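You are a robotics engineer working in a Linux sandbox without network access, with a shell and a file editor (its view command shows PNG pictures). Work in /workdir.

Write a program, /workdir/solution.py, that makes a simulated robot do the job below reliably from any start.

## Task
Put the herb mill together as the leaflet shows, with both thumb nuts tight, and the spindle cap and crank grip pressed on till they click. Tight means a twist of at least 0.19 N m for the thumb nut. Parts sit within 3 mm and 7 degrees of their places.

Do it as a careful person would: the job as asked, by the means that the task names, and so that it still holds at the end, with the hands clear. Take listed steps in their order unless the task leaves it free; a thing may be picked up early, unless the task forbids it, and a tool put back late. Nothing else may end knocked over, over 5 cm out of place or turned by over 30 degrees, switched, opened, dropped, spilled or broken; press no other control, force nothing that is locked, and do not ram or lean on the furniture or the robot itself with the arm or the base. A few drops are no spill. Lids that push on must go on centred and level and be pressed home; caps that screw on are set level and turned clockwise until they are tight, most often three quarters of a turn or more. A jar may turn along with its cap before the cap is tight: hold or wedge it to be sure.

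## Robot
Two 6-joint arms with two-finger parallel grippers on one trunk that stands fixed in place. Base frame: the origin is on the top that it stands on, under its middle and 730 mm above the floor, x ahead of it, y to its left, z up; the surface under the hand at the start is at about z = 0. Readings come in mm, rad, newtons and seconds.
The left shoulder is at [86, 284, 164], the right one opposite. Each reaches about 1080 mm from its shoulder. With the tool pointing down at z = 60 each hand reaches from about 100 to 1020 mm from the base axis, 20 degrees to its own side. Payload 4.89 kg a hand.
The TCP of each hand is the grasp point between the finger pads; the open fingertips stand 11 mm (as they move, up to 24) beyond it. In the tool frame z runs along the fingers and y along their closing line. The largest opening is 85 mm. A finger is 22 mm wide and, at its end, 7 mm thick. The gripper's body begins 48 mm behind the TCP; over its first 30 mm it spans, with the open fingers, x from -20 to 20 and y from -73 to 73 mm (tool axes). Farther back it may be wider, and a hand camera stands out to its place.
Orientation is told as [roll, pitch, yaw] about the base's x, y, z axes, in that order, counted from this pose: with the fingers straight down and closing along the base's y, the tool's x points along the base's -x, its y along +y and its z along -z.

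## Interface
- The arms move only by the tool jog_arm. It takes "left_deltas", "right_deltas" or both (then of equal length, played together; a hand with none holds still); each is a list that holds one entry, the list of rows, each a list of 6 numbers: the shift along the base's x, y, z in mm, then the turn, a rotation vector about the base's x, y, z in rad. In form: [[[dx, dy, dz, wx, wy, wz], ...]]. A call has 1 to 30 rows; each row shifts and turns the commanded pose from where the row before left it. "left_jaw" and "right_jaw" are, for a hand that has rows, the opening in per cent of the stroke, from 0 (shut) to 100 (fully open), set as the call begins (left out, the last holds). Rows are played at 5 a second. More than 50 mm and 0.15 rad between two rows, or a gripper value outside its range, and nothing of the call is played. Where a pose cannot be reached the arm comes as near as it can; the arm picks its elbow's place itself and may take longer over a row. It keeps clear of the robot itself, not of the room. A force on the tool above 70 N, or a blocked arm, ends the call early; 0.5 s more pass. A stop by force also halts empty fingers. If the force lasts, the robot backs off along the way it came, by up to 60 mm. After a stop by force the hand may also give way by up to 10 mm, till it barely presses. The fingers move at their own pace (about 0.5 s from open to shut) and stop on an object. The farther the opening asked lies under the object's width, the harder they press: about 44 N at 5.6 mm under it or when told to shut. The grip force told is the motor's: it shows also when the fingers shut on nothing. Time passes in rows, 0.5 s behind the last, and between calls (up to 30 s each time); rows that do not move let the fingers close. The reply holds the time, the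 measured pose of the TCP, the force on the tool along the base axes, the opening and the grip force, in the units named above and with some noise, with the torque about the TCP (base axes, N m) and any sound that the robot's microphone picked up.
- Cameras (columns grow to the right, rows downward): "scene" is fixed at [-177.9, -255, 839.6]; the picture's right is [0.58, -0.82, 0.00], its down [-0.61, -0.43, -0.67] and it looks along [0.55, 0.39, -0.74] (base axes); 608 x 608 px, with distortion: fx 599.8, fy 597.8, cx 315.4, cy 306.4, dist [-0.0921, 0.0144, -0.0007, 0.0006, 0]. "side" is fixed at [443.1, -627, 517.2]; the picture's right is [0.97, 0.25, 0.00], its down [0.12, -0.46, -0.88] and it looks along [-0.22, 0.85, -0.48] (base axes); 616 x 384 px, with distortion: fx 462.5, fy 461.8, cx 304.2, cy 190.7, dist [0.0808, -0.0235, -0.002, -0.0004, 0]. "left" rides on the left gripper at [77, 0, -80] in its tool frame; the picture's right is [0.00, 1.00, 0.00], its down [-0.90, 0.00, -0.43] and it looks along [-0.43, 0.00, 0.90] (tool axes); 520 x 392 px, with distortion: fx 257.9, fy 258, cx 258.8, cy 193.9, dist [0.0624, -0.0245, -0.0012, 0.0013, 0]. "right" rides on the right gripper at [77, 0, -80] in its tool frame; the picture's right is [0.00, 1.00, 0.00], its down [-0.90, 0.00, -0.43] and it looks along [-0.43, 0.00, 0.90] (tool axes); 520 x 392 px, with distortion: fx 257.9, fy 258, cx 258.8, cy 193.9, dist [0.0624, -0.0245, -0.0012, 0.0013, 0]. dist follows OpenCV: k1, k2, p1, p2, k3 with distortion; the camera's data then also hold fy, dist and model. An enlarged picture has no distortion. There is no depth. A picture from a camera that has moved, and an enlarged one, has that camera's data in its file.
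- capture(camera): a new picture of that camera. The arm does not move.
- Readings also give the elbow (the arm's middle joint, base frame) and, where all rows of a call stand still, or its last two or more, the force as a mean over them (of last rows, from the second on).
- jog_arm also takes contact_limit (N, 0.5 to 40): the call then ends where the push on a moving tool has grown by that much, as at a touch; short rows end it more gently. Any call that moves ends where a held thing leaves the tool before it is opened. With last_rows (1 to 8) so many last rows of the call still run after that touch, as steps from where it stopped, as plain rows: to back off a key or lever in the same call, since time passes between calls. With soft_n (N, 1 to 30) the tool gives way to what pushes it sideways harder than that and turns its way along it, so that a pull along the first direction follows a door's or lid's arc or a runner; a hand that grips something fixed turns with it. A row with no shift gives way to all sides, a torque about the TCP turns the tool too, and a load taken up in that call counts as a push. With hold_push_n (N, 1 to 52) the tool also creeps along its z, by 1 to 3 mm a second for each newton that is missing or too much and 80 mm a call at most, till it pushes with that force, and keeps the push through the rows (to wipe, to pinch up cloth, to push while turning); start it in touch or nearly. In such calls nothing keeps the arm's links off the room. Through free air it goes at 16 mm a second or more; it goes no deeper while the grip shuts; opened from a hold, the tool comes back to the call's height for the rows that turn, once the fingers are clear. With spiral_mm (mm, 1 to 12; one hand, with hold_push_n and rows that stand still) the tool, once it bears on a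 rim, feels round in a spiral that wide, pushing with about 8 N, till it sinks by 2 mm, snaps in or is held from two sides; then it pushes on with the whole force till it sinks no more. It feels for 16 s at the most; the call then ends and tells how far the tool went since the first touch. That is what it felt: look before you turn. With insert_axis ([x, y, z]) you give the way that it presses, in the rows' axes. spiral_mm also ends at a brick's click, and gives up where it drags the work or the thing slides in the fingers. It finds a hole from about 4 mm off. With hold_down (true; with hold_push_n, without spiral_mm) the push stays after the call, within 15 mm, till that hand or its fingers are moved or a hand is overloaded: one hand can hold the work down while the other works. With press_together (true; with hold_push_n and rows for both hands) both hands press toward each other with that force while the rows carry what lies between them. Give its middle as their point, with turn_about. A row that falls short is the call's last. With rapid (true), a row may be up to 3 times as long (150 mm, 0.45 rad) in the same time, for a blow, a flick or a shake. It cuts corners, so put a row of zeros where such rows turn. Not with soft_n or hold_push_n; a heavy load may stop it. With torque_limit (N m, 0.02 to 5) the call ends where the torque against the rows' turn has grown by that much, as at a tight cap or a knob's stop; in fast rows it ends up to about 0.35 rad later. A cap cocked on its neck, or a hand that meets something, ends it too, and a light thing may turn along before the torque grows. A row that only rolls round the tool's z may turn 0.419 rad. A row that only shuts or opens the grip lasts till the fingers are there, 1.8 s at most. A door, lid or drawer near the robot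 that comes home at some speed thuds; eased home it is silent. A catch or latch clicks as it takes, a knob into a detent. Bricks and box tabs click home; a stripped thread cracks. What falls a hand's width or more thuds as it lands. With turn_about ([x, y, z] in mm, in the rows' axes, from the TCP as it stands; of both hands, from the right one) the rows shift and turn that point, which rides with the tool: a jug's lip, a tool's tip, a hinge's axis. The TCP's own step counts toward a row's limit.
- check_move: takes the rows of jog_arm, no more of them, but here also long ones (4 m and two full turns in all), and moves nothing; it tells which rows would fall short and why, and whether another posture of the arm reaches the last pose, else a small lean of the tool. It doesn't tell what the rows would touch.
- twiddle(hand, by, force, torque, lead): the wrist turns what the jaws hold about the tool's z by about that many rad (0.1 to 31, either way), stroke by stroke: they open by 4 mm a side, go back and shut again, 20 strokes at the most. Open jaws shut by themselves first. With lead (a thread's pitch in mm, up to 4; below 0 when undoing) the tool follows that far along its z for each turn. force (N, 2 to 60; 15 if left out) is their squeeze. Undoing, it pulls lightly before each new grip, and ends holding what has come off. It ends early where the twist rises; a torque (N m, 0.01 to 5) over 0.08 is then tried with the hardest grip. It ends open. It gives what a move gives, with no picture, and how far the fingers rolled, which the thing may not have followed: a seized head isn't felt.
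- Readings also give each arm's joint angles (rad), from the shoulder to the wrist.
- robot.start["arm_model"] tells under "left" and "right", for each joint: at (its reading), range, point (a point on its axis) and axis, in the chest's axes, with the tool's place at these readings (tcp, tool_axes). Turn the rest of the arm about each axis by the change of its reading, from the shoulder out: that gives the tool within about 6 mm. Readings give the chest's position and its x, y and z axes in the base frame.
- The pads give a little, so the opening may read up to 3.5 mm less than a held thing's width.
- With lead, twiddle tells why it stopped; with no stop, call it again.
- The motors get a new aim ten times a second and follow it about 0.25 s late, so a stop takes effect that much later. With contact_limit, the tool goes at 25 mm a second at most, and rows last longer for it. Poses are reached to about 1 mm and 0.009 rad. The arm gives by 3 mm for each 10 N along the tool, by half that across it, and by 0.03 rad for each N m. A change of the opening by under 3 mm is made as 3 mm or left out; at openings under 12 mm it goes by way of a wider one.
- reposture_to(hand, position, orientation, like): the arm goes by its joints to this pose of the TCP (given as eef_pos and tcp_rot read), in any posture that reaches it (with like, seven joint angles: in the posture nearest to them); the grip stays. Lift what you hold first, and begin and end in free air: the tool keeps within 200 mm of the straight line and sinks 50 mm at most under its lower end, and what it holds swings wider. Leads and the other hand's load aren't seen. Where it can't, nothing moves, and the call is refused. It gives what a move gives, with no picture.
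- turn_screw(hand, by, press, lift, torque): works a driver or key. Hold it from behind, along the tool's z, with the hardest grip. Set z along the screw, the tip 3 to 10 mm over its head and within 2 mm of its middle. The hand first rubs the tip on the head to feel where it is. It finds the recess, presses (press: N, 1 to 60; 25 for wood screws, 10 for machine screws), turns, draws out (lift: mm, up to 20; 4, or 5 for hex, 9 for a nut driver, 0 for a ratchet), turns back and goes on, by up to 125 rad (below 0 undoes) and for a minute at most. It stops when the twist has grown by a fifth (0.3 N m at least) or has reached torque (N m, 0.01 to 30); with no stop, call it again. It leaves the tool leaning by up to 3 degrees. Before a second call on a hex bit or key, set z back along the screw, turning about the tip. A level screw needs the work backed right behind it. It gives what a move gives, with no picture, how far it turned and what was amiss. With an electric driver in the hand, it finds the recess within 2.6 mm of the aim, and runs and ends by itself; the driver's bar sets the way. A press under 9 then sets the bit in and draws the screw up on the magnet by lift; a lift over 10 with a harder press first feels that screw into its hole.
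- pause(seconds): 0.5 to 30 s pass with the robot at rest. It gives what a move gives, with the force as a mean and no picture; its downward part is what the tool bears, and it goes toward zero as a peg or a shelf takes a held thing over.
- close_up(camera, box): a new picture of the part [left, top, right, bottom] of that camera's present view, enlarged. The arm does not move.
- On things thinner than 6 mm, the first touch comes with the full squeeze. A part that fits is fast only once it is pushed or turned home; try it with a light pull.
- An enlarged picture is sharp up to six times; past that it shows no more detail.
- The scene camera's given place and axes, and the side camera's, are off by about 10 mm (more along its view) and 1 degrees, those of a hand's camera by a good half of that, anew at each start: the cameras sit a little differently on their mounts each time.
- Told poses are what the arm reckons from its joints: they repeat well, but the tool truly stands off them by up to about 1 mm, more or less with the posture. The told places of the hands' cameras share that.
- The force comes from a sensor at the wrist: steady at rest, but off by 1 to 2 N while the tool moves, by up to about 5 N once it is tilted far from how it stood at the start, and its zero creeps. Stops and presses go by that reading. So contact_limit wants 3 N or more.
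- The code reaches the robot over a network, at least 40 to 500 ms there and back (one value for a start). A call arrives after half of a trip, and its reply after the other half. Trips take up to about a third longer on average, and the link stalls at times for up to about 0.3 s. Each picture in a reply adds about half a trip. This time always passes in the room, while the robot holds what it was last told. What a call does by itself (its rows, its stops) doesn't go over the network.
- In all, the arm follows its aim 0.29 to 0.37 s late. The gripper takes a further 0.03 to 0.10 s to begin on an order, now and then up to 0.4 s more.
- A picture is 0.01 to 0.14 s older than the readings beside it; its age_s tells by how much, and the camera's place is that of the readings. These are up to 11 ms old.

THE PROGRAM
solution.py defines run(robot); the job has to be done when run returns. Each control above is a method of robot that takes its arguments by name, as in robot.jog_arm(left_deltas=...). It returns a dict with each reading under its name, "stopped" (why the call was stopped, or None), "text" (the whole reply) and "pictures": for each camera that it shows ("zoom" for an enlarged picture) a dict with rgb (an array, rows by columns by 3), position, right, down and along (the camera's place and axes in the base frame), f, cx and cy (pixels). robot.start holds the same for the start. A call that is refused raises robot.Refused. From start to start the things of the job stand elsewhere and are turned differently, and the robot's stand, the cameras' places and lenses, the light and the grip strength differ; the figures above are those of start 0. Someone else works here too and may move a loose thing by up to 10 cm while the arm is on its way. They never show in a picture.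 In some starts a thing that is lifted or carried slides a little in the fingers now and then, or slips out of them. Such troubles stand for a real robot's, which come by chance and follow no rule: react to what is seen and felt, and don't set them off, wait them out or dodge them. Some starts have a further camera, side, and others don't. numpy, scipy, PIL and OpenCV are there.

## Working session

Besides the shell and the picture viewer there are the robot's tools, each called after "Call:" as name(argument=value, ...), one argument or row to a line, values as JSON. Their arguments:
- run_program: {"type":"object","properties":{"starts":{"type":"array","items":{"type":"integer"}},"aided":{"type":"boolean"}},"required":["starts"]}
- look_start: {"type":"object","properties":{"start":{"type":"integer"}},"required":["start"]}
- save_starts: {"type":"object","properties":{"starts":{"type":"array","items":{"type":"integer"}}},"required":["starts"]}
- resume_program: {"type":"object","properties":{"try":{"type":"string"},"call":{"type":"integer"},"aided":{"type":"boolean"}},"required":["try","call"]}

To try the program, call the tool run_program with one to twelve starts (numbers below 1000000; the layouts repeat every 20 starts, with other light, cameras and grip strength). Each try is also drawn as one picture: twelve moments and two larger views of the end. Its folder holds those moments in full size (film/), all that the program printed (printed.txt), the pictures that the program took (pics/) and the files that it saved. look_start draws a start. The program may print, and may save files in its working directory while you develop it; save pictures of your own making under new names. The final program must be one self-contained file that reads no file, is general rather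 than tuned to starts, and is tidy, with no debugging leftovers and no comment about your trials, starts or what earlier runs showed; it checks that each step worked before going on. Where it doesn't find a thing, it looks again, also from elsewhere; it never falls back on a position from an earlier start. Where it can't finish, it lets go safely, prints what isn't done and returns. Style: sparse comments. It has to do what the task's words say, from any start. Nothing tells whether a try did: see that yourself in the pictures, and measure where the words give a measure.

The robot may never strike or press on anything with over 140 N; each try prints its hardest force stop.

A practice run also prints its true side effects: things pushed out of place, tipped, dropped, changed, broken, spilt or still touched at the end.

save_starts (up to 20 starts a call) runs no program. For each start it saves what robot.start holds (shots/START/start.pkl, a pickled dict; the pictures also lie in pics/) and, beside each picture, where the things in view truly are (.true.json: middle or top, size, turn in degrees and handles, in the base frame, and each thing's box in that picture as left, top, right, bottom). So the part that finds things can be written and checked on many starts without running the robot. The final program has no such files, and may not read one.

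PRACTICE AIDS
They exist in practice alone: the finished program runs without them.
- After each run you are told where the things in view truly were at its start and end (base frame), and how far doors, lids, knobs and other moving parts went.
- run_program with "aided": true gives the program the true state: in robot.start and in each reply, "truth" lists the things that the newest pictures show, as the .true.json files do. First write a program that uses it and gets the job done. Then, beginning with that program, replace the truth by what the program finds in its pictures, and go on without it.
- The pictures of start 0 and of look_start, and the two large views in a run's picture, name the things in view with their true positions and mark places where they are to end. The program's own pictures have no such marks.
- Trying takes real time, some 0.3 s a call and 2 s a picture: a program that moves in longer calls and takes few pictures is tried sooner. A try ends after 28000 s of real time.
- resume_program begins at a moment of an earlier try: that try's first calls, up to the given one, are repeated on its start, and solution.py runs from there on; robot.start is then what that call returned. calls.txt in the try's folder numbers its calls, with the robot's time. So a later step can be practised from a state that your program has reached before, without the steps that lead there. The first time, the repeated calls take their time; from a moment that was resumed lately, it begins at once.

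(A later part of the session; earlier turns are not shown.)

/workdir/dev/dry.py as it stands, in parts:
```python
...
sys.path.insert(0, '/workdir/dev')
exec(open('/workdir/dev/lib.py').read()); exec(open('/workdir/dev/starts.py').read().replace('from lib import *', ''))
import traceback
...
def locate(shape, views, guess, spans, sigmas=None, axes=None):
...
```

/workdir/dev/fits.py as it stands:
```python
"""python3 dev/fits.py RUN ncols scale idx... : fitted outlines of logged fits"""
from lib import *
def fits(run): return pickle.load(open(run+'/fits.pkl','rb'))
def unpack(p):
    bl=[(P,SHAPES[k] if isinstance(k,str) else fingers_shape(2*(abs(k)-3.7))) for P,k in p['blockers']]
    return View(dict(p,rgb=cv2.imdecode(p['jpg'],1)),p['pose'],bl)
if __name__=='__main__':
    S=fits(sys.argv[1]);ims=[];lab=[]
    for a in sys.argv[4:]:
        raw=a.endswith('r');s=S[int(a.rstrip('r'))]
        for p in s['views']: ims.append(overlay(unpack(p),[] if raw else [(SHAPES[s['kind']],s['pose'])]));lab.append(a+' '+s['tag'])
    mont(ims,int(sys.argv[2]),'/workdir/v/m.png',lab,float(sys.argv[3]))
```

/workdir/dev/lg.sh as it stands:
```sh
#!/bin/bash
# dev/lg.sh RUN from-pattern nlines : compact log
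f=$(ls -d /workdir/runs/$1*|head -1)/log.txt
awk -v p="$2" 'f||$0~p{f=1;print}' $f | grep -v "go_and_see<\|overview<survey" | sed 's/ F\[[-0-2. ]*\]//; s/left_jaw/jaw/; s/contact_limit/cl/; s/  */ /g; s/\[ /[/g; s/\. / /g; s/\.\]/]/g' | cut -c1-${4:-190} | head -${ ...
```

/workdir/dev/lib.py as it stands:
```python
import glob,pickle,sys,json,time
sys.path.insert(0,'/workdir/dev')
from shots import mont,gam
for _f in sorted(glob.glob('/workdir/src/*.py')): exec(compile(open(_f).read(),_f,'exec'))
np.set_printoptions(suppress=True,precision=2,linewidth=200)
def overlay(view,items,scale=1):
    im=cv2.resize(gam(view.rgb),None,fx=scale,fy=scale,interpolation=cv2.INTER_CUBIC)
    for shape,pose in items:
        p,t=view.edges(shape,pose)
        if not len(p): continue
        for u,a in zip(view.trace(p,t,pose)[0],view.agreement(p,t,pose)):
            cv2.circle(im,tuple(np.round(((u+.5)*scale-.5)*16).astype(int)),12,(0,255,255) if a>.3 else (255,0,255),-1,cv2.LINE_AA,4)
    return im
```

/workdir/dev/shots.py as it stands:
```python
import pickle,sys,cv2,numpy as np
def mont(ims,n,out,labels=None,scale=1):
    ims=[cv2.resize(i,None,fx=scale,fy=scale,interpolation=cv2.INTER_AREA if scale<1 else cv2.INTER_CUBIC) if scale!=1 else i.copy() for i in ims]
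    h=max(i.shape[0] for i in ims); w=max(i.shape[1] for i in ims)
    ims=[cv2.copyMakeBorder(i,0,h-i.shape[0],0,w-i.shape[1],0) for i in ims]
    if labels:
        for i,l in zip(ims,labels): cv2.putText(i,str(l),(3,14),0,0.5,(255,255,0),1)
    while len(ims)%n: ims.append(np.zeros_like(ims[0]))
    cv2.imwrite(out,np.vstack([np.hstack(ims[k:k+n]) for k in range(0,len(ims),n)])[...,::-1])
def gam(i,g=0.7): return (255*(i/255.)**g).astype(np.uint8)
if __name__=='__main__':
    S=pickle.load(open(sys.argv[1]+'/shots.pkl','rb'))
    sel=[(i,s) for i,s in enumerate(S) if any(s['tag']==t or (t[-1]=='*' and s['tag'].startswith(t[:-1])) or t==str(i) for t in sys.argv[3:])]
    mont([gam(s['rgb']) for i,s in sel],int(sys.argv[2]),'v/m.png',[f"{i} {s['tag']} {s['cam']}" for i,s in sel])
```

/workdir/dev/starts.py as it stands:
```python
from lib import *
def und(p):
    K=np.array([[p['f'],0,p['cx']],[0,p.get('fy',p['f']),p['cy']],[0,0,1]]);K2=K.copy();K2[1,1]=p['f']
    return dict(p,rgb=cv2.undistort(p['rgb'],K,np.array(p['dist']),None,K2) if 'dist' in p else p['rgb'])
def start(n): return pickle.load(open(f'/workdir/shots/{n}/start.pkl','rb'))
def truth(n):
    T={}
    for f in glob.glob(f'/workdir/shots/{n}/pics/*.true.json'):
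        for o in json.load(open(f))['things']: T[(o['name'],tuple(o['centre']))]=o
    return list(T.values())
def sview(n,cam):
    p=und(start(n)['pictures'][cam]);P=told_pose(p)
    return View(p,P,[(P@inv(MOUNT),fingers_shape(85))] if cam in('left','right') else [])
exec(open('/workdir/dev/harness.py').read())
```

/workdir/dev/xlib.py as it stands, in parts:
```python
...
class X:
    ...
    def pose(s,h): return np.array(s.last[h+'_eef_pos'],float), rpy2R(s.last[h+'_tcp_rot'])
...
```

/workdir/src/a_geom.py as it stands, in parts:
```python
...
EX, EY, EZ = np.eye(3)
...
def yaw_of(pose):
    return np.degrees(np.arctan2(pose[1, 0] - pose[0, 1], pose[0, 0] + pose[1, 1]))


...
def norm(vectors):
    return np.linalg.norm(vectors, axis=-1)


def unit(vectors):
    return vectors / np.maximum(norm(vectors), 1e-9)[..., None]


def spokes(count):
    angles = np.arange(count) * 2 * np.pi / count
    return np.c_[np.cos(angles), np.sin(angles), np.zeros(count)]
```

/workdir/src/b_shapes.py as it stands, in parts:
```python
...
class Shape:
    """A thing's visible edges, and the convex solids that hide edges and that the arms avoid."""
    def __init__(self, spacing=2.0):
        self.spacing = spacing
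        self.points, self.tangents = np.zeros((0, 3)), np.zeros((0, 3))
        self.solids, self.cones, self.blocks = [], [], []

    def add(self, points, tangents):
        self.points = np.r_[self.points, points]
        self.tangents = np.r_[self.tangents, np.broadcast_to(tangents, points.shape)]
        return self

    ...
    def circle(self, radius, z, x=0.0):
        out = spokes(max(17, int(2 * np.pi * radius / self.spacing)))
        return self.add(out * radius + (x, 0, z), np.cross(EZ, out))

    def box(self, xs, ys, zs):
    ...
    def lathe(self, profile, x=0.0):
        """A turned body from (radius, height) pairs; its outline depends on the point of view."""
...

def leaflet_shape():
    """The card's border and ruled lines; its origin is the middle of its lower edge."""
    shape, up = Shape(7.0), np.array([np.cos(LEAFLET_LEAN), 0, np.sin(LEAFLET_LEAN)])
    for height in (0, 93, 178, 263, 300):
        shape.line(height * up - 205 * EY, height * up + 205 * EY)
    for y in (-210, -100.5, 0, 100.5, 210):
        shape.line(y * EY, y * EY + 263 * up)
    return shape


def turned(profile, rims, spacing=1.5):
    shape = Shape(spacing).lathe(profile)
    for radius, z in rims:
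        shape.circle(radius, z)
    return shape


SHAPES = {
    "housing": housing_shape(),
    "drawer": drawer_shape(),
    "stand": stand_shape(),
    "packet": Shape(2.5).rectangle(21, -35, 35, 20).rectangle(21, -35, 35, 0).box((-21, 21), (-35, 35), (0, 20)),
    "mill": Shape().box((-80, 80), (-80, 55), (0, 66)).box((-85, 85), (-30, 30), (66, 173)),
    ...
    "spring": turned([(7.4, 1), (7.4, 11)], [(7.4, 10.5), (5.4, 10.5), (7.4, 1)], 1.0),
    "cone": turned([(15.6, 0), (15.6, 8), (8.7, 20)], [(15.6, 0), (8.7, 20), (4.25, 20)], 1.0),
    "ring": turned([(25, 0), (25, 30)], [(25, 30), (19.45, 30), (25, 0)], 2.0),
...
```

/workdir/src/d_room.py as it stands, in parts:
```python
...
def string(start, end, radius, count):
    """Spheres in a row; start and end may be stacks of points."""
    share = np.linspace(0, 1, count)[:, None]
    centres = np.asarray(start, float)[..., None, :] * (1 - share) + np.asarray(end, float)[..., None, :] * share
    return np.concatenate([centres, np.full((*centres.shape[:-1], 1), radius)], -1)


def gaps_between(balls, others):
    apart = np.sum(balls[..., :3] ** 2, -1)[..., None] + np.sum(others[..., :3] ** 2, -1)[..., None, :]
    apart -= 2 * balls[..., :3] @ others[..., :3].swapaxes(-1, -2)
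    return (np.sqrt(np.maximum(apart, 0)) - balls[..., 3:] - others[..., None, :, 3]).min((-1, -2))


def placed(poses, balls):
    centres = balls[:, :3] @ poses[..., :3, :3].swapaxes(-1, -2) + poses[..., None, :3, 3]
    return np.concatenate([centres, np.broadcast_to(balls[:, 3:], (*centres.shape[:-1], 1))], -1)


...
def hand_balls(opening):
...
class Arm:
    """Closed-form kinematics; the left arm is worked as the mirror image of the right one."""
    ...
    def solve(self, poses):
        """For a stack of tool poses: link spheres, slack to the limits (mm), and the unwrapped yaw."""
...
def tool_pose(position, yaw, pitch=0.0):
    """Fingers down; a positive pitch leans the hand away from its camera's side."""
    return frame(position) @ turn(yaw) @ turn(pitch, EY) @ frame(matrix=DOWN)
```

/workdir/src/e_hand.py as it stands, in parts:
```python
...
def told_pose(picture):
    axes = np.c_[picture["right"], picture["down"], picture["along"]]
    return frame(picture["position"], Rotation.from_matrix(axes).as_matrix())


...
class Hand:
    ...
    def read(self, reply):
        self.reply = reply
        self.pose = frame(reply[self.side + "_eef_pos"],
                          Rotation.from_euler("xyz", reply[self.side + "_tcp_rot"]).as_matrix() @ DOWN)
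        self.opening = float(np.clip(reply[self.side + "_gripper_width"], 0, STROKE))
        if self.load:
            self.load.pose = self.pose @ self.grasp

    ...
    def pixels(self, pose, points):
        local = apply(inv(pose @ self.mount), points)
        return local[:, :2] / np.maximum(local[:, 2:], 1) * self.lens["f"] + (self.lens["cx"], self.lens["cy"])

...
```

```bash
cd /workdir; dev/lg.sh 017 "fit64 " 82; grep "#129 CHECK" runs/017_start2/log.txt; sed -n 129,130p runs/017_start2/calls.txt | cut -c1-600
```

```text
 fit64 approach<slip_on housing q0.90 d[0.2 0 0 0 0 -0 ] at [301.3 108.6 -0.8] yaw 34.6
#226 t291 settle<approach<slip_on l [301.4 108.8 164.9] [-0 0 64] w8.1 g26 
#227 t292 settle<approach<slip_on l [301.6 107.7 164.7] [-0 0 64] w8.1 g26 
#228 t293 settle<approach<slip_on l [301.4 108.8 164.7] [-0 0 65] w8.1 g26 
#229 t296 lower<slip_on<fit l [301.6 108.5 140.8] [-0 0 65] w8.1 g26 cl=4 stopped in row 9 (left hand): TOUCH
 TRUTH spindle [302.0, 108.0, 103.0] yaw -145.0 tilt 0 z [48.0, 157.0]
#230 t298 set_opening<let_go<slip_on l [301.6 108.5 140.8] [-0 0 65] w20.1 g0 jaw=23.6 
#231 t299 rise<slip_on<fit l [301.6 108.7 178.7] [-0 0 65] w20.1 g0 
== is_seated spindle
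#233 t301 follow<travel<go_and_see l [307.5 121.6 224.1] [0 -0 65] w85.2 g0 jaw=100 
#237 t304 follow<travel<go_and_see l [320.9 148.6 174.6] [0 20 65] w85.2 g0 jaw=100 
 fit65 measure_mill<is_seated housing q0.87 d[-0.1 0.1 0.1 -0 -0 -0 ] at [301 108.6 -0.7] yaw 34.6
 fit66 is_seated<fit spindle q0.83 d[-0.1 -0.2 -0 0 0.1 0.3] at [301.3 108.3 47.3] yaw 34.9
 fit67 is_seated<fit spindle q0.83 d[-0.1 -0.2 -29 0 0.1 0.4] at [301.3 108.3 47.3] yaw 35.0
 -> True
== slip_on spring
#242 t310 follow<travel<go_and_see l [516.3 349.4 62.6] [0 -0 -0] w85.2 g0 jaw=100 
 fit68 see<find spring q0.77 d[-0.3 0.3 -0.1 0 0 0 ] at [439.6 349.6 -0.9] yaw 0.0
#246 t313 follow<take<lift l [439.7 349.5 45.6] [0 -0 0] w31.2 g0 jaw=36.2 
 fit69 take<lift spring q0.77 d[1.1 0.2 0 0 0 0 ] at [440.7 349.9 -0.9] yaw 0.0
#248 t314 take<lift<fetch l [439.7 349.5 24.9] [0 -0 0] w31.2 g0 cl=7 
#249 t316 set_opening<take<lift l [439.7 349.5 25 ] [0 -0 0] w14.7 g26 jaw=0 
#250 t317 rise<lift<fetch l [439.8 349.6 65.4] [0 -0 0] w14.7 g26 
 TRUTH spring [440.0, 350.0, 46.0] yaw -150.0 tilt 0 z [40.0, 52.0]
 fit70 check_hold<lift spring q0.54 d[1.3 0.1 -0 0 -0 0 ] at [440.8 349.7 39.1] yaw -0.0
 fit71 check_hold<lift spring q0.70 d[5.9 -0 3.9 -0 -14.8 0 ] at [445.4 349.7 33.1] yaw -0.0
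== set_down 
#253 t321 follow<travel<set_down l [442.1 347.8 56.1] [-0 15 -45] w14.7 g26 
 TRUTH spring [439.0, 352.0, 38.0] yaw 166.0 tilt 15 z [29.0, 46.0]
#254 t323 set_down<check_hold<lift l [442.2 348 28 ] [-0 15 -45] w14.7 g26 cl=4 
 TRUTH spring [439.0, 352.0, 10.0] yaw 166.0 tilt 15 z [1.0, 18.0]
#255 t325 set_opening<let_go<set_down l [442.1 348 27.9] [-0 15 -45] w26.7 g0 jaw=31.4 
 TRUTH spring [437.0, 353.0, 6.0] yaw 162.0 tilt 0 z [0.0, 12.0]
#256 t326 rise<set_down<check_hold l [441.8 348.2 57.9] [-0 15 -45] w26.7 g0 
!! slip_on: the spring has shifted in the fingers
#257 t327 rise<back_off<fit l [441.8 348.2 57.9] [-0 15 -45] w26.7 g0 
== slip_on spring
#259 t329 follow<travel<go_and_see l [494.8 294.8 63.2] [-0 0 -45] w85.2 g0 jaw=100 
 fit72 see<find spring q0.84 d[-4.7 -0.1 -0 0 0 -0 ] at [436.9 353 -0.7] yaw -45.2
#263 t332 follow<take<lift l [437 352.7 46.6] [-0 0 -45] w30.3 g0 jaw=36.2 
 fit73 take<lift spring q0.73 d[0.8 -0.1 0 0 0 0 ] at [437.4 352.4 -0.7] yaw -45.2
#265 t334 take<lift<fetch l [437.2 352.6 25.1] [-0 0 -45] w30.3 g0 cl=7 
#266 t335 set_opening<take<lift l [437.1 352.6 25 ] [-0 0 -45] w14.4 g26 jaw=0 
#267 t337 rise<lift<fetch l [437.3 352.6 65.3] [-0 0 -45] w14.4 g26 
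 TRUTH spring [437.0, 353.0, 46.0] yaw 160.0 tilt 0 z [40.0, 52.0]
 fit74 check_hold<lift spring q0.60 d[0.8 -0 0 -0 0 0 ] at [437.3 352.3 39.4] yaw -45.2
 fit75 check_hold<lift spring q0.66 d[5.6 -0.1 7 -0 -14.1 -0 ] at [440.6 348.9 36.4] yaw -45.2
#270 t341 follow<travel<approach l [300.9 108.6 187.3] [-0 0 -41] w14.4 g26 
 TRUTH spring [301.0, 109.0, 169.0] yaw 165.0 tilt 0 z [163.0, 175.0]
 fit76 check_hold<approach spring q0.54 d[0 0 0 0 0 0] at [301 108.2 161.5] yaw -40.5
 fit77 check_hold<approach spring q0.64 d[5.1 0 6.4 -0 -12.2 0 ] at [304.9 104.9 157.9] yaw -40.5
 fit78 approach<slip_on housing q0.83 d[-0 -0.6 0 -0 0 0 ] at [301.3 108.1 -0.7] yaw 34.6
#273 t342 settle<approach<slip_on l [300.9 108.6 187.4] [-0 0 -41] w14.4 g26 
#274 t343 settle<approach<slip_on l [300.9 108.6 187.4] [-0 0 -41] w14.4 g26 
#275 t344 settle<approach<slip_on l [302 108.8 187.3] [-0 0 -41] w14.4 g26 
#276 t351 lower<slip_on<fit l [301.9 108.7 109.6] [-0 0 -41] w14.4 g26 cl=4 
 TRUTH spring [302.0, 109.0, 91.0] yaw 165.0 tilt 0 z [85.0, 97.0]
#277 t352 set_opening<let_go<slip_on l [301.9 108.7 109.6] [-0 0 -40] w26.4 g0 jaw=31.1 
 TRUTH spring [302.0, 109.0, 72.0] yaw 155.0 tilt 0 z [66.0, 78.0]
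#278 t353 rise<slip_on<fit l [301.6 108.8 139.4] [-0 0 -40] w26.4 g0 
== is_seated spring
#280 t355 follow<travel<go_and_see l [312.7 99.9 144.5] [-0 0 -40] w85.2 g0 jaw=100 
#284 t358 follow<travel<go_and_see l [335.6 79.5 174.9] [0 20 -40] w85.2 g0 jaw=100 
 fit79 measure_mill<is_seated housing q0.88 d[0.3 -0.5 -0.1 -0 -0 -0 ] at [301.5 108.3 -0.8] yaw 34.6
 fit80 measure_mill<is_seated spindle q0.83 d[0 -0 0 -0.1 -0.2 -0.2] at [301.8 108.2 47.2] yaw 34.6
 fit81 is_seated<fit spring q0.88 d[0 0.8 -2 -0.2 0.1 -0 ] at [301.7 108.7 63.5] yaw 34.6
 fit82 is_seated<fit spring q0.86 d[0.1 0.5 -29.5 -1.5 -0.6 -0 ] at [301.9 108.6 64.9] yaw 34.6
 -> True
== slip_on cone
#290 t362 follow<travel<go_and_see l [347.6 -109.4 82.4] [-0 0 -45] w85.2 g0 jaw=100 
 fit83 see<find cone q0.46 d[0.1 0.1 -0 0 0 0 ] at [293.2 -54.8 0.5] yaw 0.0
#294 t365 follow<take<lift l [292.9 -55.1 56.1] [0 -0 -45] w47.1 g0 jaw=55.6 
 fit84 take<lift cone q0.45 d[-0.5 0.4 0 0 0 0 ] at [292.7 -54.4 0.5] yaw 0.0
#296 t367 take<lift<fetch l [293.1 -55.2 26.7] [0 -0 -45] w47.1 g0 cl=7 
#297 t368 settle<take<lift l [293.2 -55.2 26.7] [0 -0 -45] w47.1 g0 
#298 t369 settle<take<lift l [293.1 -55.2 26.7] [0 -0 -45] w47.1 g0 
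#299 t370 settle<take<lift l [293.3 -55.4 25.6] [-0 -0 -45] w47.1 g0 
#300 t372 set_opening<take<lift l [293.2 -55.4 25.6] [-0 -0 -45] w31.2 g26 jaw=0 
#301 t373 rise<lift<fetch l [293.3 -54.8 66 ] [-0 -0 -45] w31.2 g26 
 TRUTH cone [293.0, -55.0, 50.0] yaw 125.0 tilt 0 z [40.0, 60.0]
 fit85 check_hold<lift cone q0.47 d[-0.4 0.4 -0 0 0 0 ] at [292.2 -54.1 40.9] yaw -0.1
 fit86 check_hold<lift cone q0.48 d[-0.4 0.4 10 -0.1 -0.1 -0 ] at [292.2 -54.2 40.8] yaw -0.1
#129 CHECK way_to<take<lift left hand would fall short: row 4 (row 4: the arm would meet the robot's body; short by 4.0 mm and 0.0 rad; no clear posture reaches the last pose from here; it does with the tool turned by [0.087, -0
129 182.5 s check_move
130 182.7 s check_move
```

```bash
cd /workdir; dev/lg.sh 017 "fit86 " 28; python3 dev/fits.py runs/017_start2 4 0.6 70 71 70r 68 83 83r 85 84
```

```text
 fit86 check_hold<lift cone q0.48 d[-0.4 0.4 10 -0.1 -0.1 -0 ] at [292.2 -54.2 40.8] yaw -0.1
#304 t377 follow<travel<approach l [303.4 108 187.7] [-0 0 -40] w31.2 g26 
 TRUTH cone [303.0, 108.0, 172.0] yaw 130.0 tilt 0 z [162.0, 182.0]
 fit87 check_hold<approach cone q0.49 d[-0 0 0 0 0 -0] at [302.5 108.8 162.4] yaw 4.5
 fit88 check_hold<approach cone q0.50 d[-0 -0.1 10 -0.1 -0.1 -0 ] at [302.5 108.7 162.3] yaw 4.5
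 fit89 approach<slip_on housing q0.84 d[-0 0.2 0 -0 -0 -0 ] at [301.4 108.4 -0.8] yaw 34.6
#307 t379 settle<approach<slip_on l [303.4 108 187.7] [-0 0 -40] w31.2 g25 
#308 t380 settle<approach<slip_on l [303.4 108 187.7] [-0 0 -40] w31.2 g26 
#309 t381 settle<approach<slip_on l [302.5 107.5 186.6] [-0 0 -40] w31.2 g26 
#310 t387 lower<slip_on<fit l [303.7 107.2 108.6] [-0 0 -40] w31.2 g26 cl=4 
 TRUTH spindle [304.0, 107.0, 103.0] yaw -145.0 tilt 2 z [48.0, 157.0]
 TRUTH cone [304.0, 107.0, 93.0] yaw 129.0 tilt 0 z [83.0, 103.0]
#311 t388 set_opening<let_go<slip_on l [303.7 107.2 108.6] [-0 0 -40] w43.5 g0 jaw=50.8 
 TRUTH cone [303.0, 107.0, 88.0] yaw 127.0 tilt 0 z [78.0, 98.0]
#312 t390 rise<slip_on<fit l [303.1 107.5 138.5] [-0 0 -40] w43.5 g0 
== is_seated cone
#314 t391 follow<travel<go_and_see l [312.7 99.1 164.9] [0 -0 -40] w85.2 g0 jaw=100 
#318 t394 follow<travel<go_and_see l [336.8 79.4 174.7] [0 20 -40] w85.2 g0 jaw=100 
 fit90 measure_mill<is_seated housing q0.87 d[0 0.1 -0.2 0 -0 -0 ] at [301.5 108.4 -1 ] yaw 34.6
 fit91 measure_mill<is_seated spindle q0.90 d[-0.1 -0.1 0 1.6 0.6 -0.1] at [301.8 108.2 47.1] yaw 34.5
 fit92 is_seated<fit cone q0.35 d[-0.5 1.8 3 -0.1 -0.1 0 ] at [303.7 107.4 80 ] yaw 34.6
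 fit93 is_seated<fit cone q0.35 d[-0.6 2.2 -27.6 -0.3 -0.2 -0 ] at [303.4 107.6 78.4] yaw 34.6
 -> False
== slip_on cone
#324 t398 follow<travel<go_and_see l [362.8 57.1 161.6] [0 -0 -40] w85.2 g0 jaw=100 
 fit94 see<find cone q0.22 d[6 -4.4 0 0 -0 -0 ] at [311.2 107.2 80 ] yaw 34.6
#328 t403 follow<travel<overview l [304.4 71.3 194.5] [0 25 -90] w85.2 g0 jaw=100 
#329 t404 overview<find<fetch l [304.4 71.3 194.5] [0 25 -90] w85.2 g0 
```

View /workdir/v/m.png

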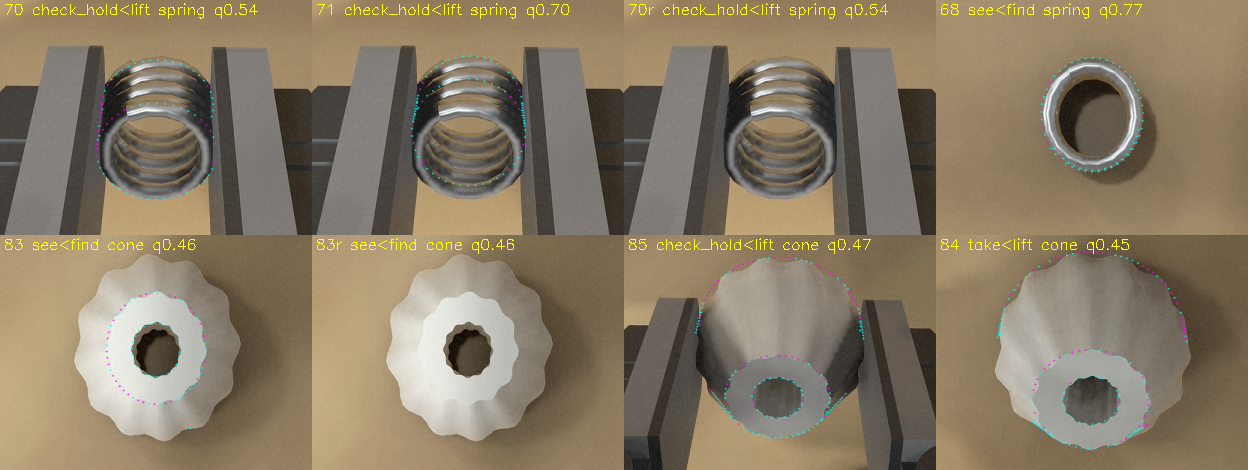

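```bash
cd /workdir; cat > /tmp/c1.py <<'E'
import sys; sys.path.insert(0,'/workdir/dev')
from fits import *
S=fits('runs/017_start2')
def polar(i,z,c,r0,r1,k=0):
    v=unpack(S[i]['views'][k]); th=np.radians(np.arange(0,360,1.)); rs=np.arange(r0,r1,.05)
    P=np.stack([c[0]+rs[None]*np.cos(th)[:,None],c[1]+rs[None]*np.sin(th)[:,None],z+0*rs[None]*th[:,None]],-1)
    px=v.pixels(P).astype(np.float32); im=cv2.remap(v.image,px,None,cv2.INTER_LINEAR)
    g=norm(im[:,2:]-im[:,:-2]); r=rs[1:-1][g.argmax(1)]
    A=np.c_[np.ones(360),np.cos(th),np.sin(th),np.cos(12*th),np.sin(12*th),np.cos(24*th),np.sin(24*th)]
    w=np.ones(360)
    for _ in range(8): x=np.linalg.lstsq(A*w[:,None],r*w,rcond=None)[0]; e=r-A@x; w=1/(1+(e/.15)**2)
    print(z,'r',x[0].round(2),'off',x[1:3],'amp12',np.hypot(*x[3:5]).round(2),'phase',(np.degrees(np.arctan2(x[4],x[3]))/12).round(1),'amp24',np.hypot(*x[5:7]).round(2),'mad',np.median(abs(e)).round(2))
c=S[83]['pose'][:2,3]
for z in (0,4,8): polar(83,z,c,13,18)
polar(83,20,c,7,10.5); polar(83,20,c,3,5.5)
v=[unpack(S[i]['views'][0]) for i in (85,87,92)]+[unpack(S[92]['views'][1])]
mont([gam(x.rgb) for x in v],2,'v/m.png')
E
python3 /tmp/c1.py
```

```text
0 r 16.27 off [-0.28  0.12] amp12 0.6 phase -8.5 amp24 0.01 mad 0.06
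4 r 15.86 off [-0.16  0.07] amp12 0.59 phase -8.5 amp24 0.01 mad 0.04
8 r 15.46 off [-0.04  0.03] amp12 0.58 phase -8.5 amp24 0.0 mad 0.02
20 r 8.63 off [-0.01  0.01] amp12 0.33 phase 13.6 amp24 0.0 mad 0.02
20 r 4.26 off [-0.02  0.01] amp12 0.16 phase 13.7 amp24 0.0 mad 0.02
```

View /workdir/v/m.png

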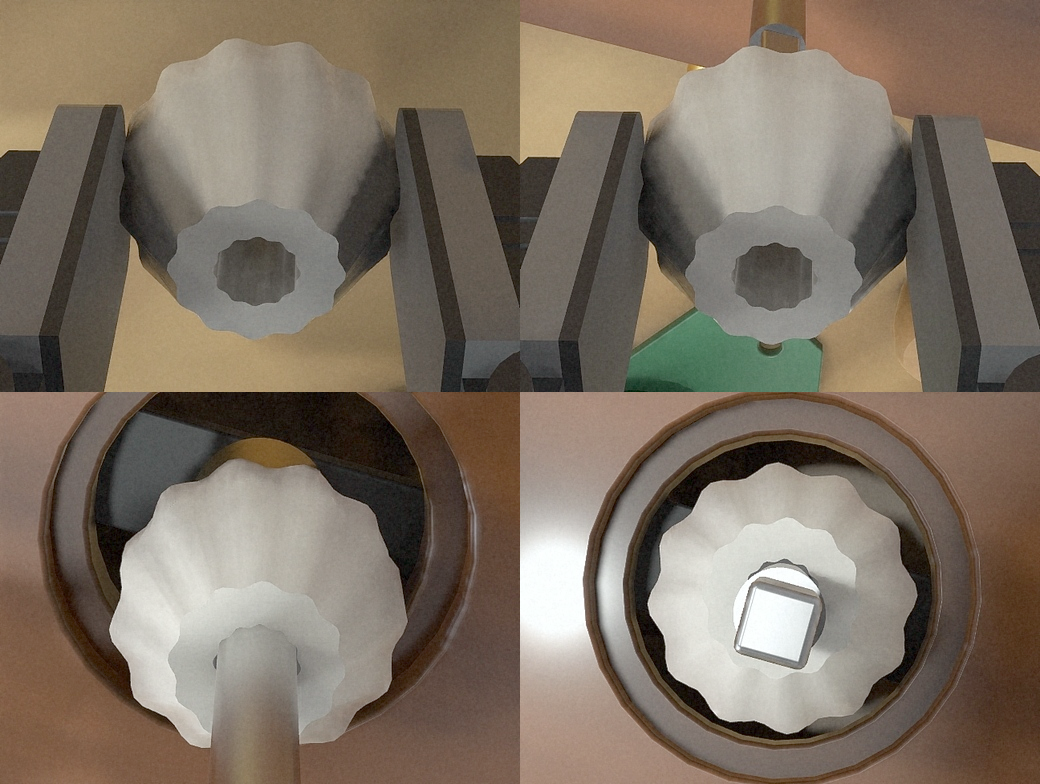

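```bash
cd /workdir; cat > /tmp/c2.py <<'E'
import sys; sys.path.insert(0,'/workdir/dev')
exec(open('/workdir/dev/lib.py').read()); exec(open('/workdir/dev/starts.py').read().replace('from lib import *', ''))
arm=Arm((60,-420,164))
cams=[np.array(start(n)['pictures']['scene']['position']) for n in range(20)]
print([tuple(c.round().astype(int)) for c in cams].__repr__().replace('np.int64',''))
for p in [(500,-450,340),(440,-450,340),(400,-450,150),(350,-550,200),(300,-650,200),(200,-750,200),(250,-750,150),(100,-800,150),(400,-600,400)]:
    P=tool_pose(p,0); links,sl,_=arm.solve(P[None]); b=np.r_[links[0],placed(P,hand_balls(85))]
    print(p,sl.round(),[int(gaps_between(b,string(c,(340,110,80),0,40))) for c in cams])
E
python3 /tmp/c2.py
```

```text
[((-178), (-255), (840)), ((94), (-386), (931)), ((512), (-563), (591)), ((470), (-533), (642)), ((339), (-250), (876)), ((198), (-585), (643)), ((33), (-889), (781)), ((247), (-397), (884)), ((271), (-620), (680)), ((334), (-677), (651)), ((120), (-614), (625)), ((495), (-499), (931)), ((243), (-607), (592)), ((93), (-150), (1036)), ((-145), (-10), (1409)), ((52), (-386), (909)), ((71), (120), (1068)), ((197), (-543), (616)), ((128), (-279), (828)), ((481), (-503), (614))]
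(500, -450, 340) [269.] [67, 82, -29, -18, 221, -15, 45, 158, -33, -25, 20, 89, 16, 197, 266, 52, 334, -17, 97, -14]
(440, -450, 340) [216.] [30, 127, -5, -29, 211, -31, 35, 127, -22, 4, 11, 101, -4, 212, 261, 96, 331, -31, 135, -19]
(400, -450, 150) [159.] [29, 119, 51, 72, 281, 42, -12, 208, 32, 4, 10, 209, -2, 204, 254, 89, 324, 48, 127, 77]
(350, -550, 200) [153.] [5, 87, 120, 128, 235, 39, -2, 173, 38, 23, 20, 252, -8, 156, 203, 59, 269, 47, 91, 136]
(300, -650, 200) [167.] [58, 7, 204, 202, 161, 58, 9, 87, 90, 73, 18, 224, 37, 128, 207, -18, 263, 53, 23, 212]
(200, -750, 200) [193.] [101, 28, 198, 175, 138, 2, -35, 35, 51, 88, -29, 160, 31, 183, 279, 20, 328, -3, 57, 186]
(250, -750, 150) [181.] [140, 47, 209, 187, 164, 8, -41, 56, 58, 97, -27, 180, 38, 209, 311, 45, 360, 2, 78, 199]
(100, -800, 150) [182.] [162, 86, 202, 160, 196, -23, -24, 85, 29, 75, -28, 172, 10, 253, 341, 74, 403, -32, 118, 174]
(400, -600, 400) [220.] [67, 45, 72, 50, 207, -29, 39, 129, -29, 20, 12, 178, 3, 160, 233, 16, 296, -25, 59, 78]
```

```bash
cd /workdir && python3 - <<'E'
def sub(p,*pairs):
    s=open(p).read()
    for a,b in pairs:
        assert s.count(a)==1,(p,a,s.count(a))
        s=s.replace(a,b)
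    open(p,'w').write(s)
open('dev/ed.py','w').write('''def sub(p,*pairs):
    p='/workdir/src/'+p+'.py' if '/' not in p else p
    s=open(p).read()
    for a,b in pairs:
        assert s.count(a)==1,(p,a,s.count(a))
        s=s.replace(a,b)
    open(p,'w').write(s)
def between(p,a,b,new):
    p='/workdir/src/'+p+'.py' if '/' not in p else p
    s=open(p).read(); i=s.index(a); j=s.index(b,i) if b else len(s)
    open(p,'w').write(s[:i]+new+s[j:])
''')
E
python3 - <<'E'
import sys; sys.path.insert(0,'/workdir/dev')
from ed import *
sub('b_shapes',
("self.solids, self.cones, self.blocks = [], [], []","self.solids, self.cones, self.blocks, self.rims = [], [], [], []"),
('''        out = spokes(max(17, int(2 * np.pi * radius / self.spacing)))
        return self.add(out * radius + (x, 0, z), np.cross(EZ, out))
''','''        self.rims.append((radius, z, x))
        out = spokes(max(17, int(2 * np.pi * radius / self.spacing)))
        return self.add(out * radius + (x, 0, z), np.cross(EZ, out))

    def fluted(self, radius, z, flutes, depth, phase):
        self.rims.append((radius, z, 0.0))
        out = spokes(7 * flutes)
        wave = flutes * (np.arctan2(out[:, 1:2], out[:, :1]) - np.radians(phase))
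        along = np.cross(EZ, out) - out * flutes * depth * np.sin(wave)
        return self.add(out * radius * (1 + depth * np.cos(wave)) + (0, 0, z), unit(along))
'''),
('''def leaflet_shape():''','''def cone_shape():
    shape = Shape(1.5).lathe([(15.2, 0), (15.2, 8), (8.4, 20)])
    for radius, z in ((15.46, 0), (15.46, 8), (8.63, 20), (4.26, 20)):
        shape.fluted(radius, z, 12, 0.038, -0.66 * z)
    return shape


def leaflet_shape():'''),
('''turned([(15.6, 0), (15.6, 8), (8.7, 20)], [(15.6, 0), (8.7, 20), (4.25, 20)], 1.0),''','cone_shape(),'))
E
cat > /tmp/c1.py <<'E'
import sys; sys.path.insert(0,'/workdir/dev')
from fits import *
S=fits('runs/017_start2'); ims=[]
for i in (83,84,85,87,92):
    s=S[i]; V=[unpack(p) for p in s['views']]
    t=time.time(); pose,q=locate(SHAPES['cone'],V,s['pose'],[2,2,2.5*(i==92),0,0,15],[2,2,2,0,0,15]); print(i,q,pose[:3,3],yaw_of(pose),time.time()-t)
    ims+=[overlay(v,[(SHAPES['cone'],pose)]) for v in V]
mont(ims,3,'v/m.png',scale=.8)
E
python3 /tmp/c1.py
```

```text
83 0.8352175201445163 [293.21 -54.78  -0.03] -3.133706391966147 0.1620652675628662
84 0.7225777004581478 [293.2  -54.68  -0.18] -2.877125634948003 0.17984318733215332
85 0.6601016066970423 [292.71 -54.57  40.13] -3.484018872687404 0.14307427406311035
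87 0.6645065413572744 [303.03 108.35 161.58] 1.1209426508942393 0.14354395866394043
92 0.6871536846585515 [303.16 107.44  77.65] 28.81625056966348 0.576047420501709
```

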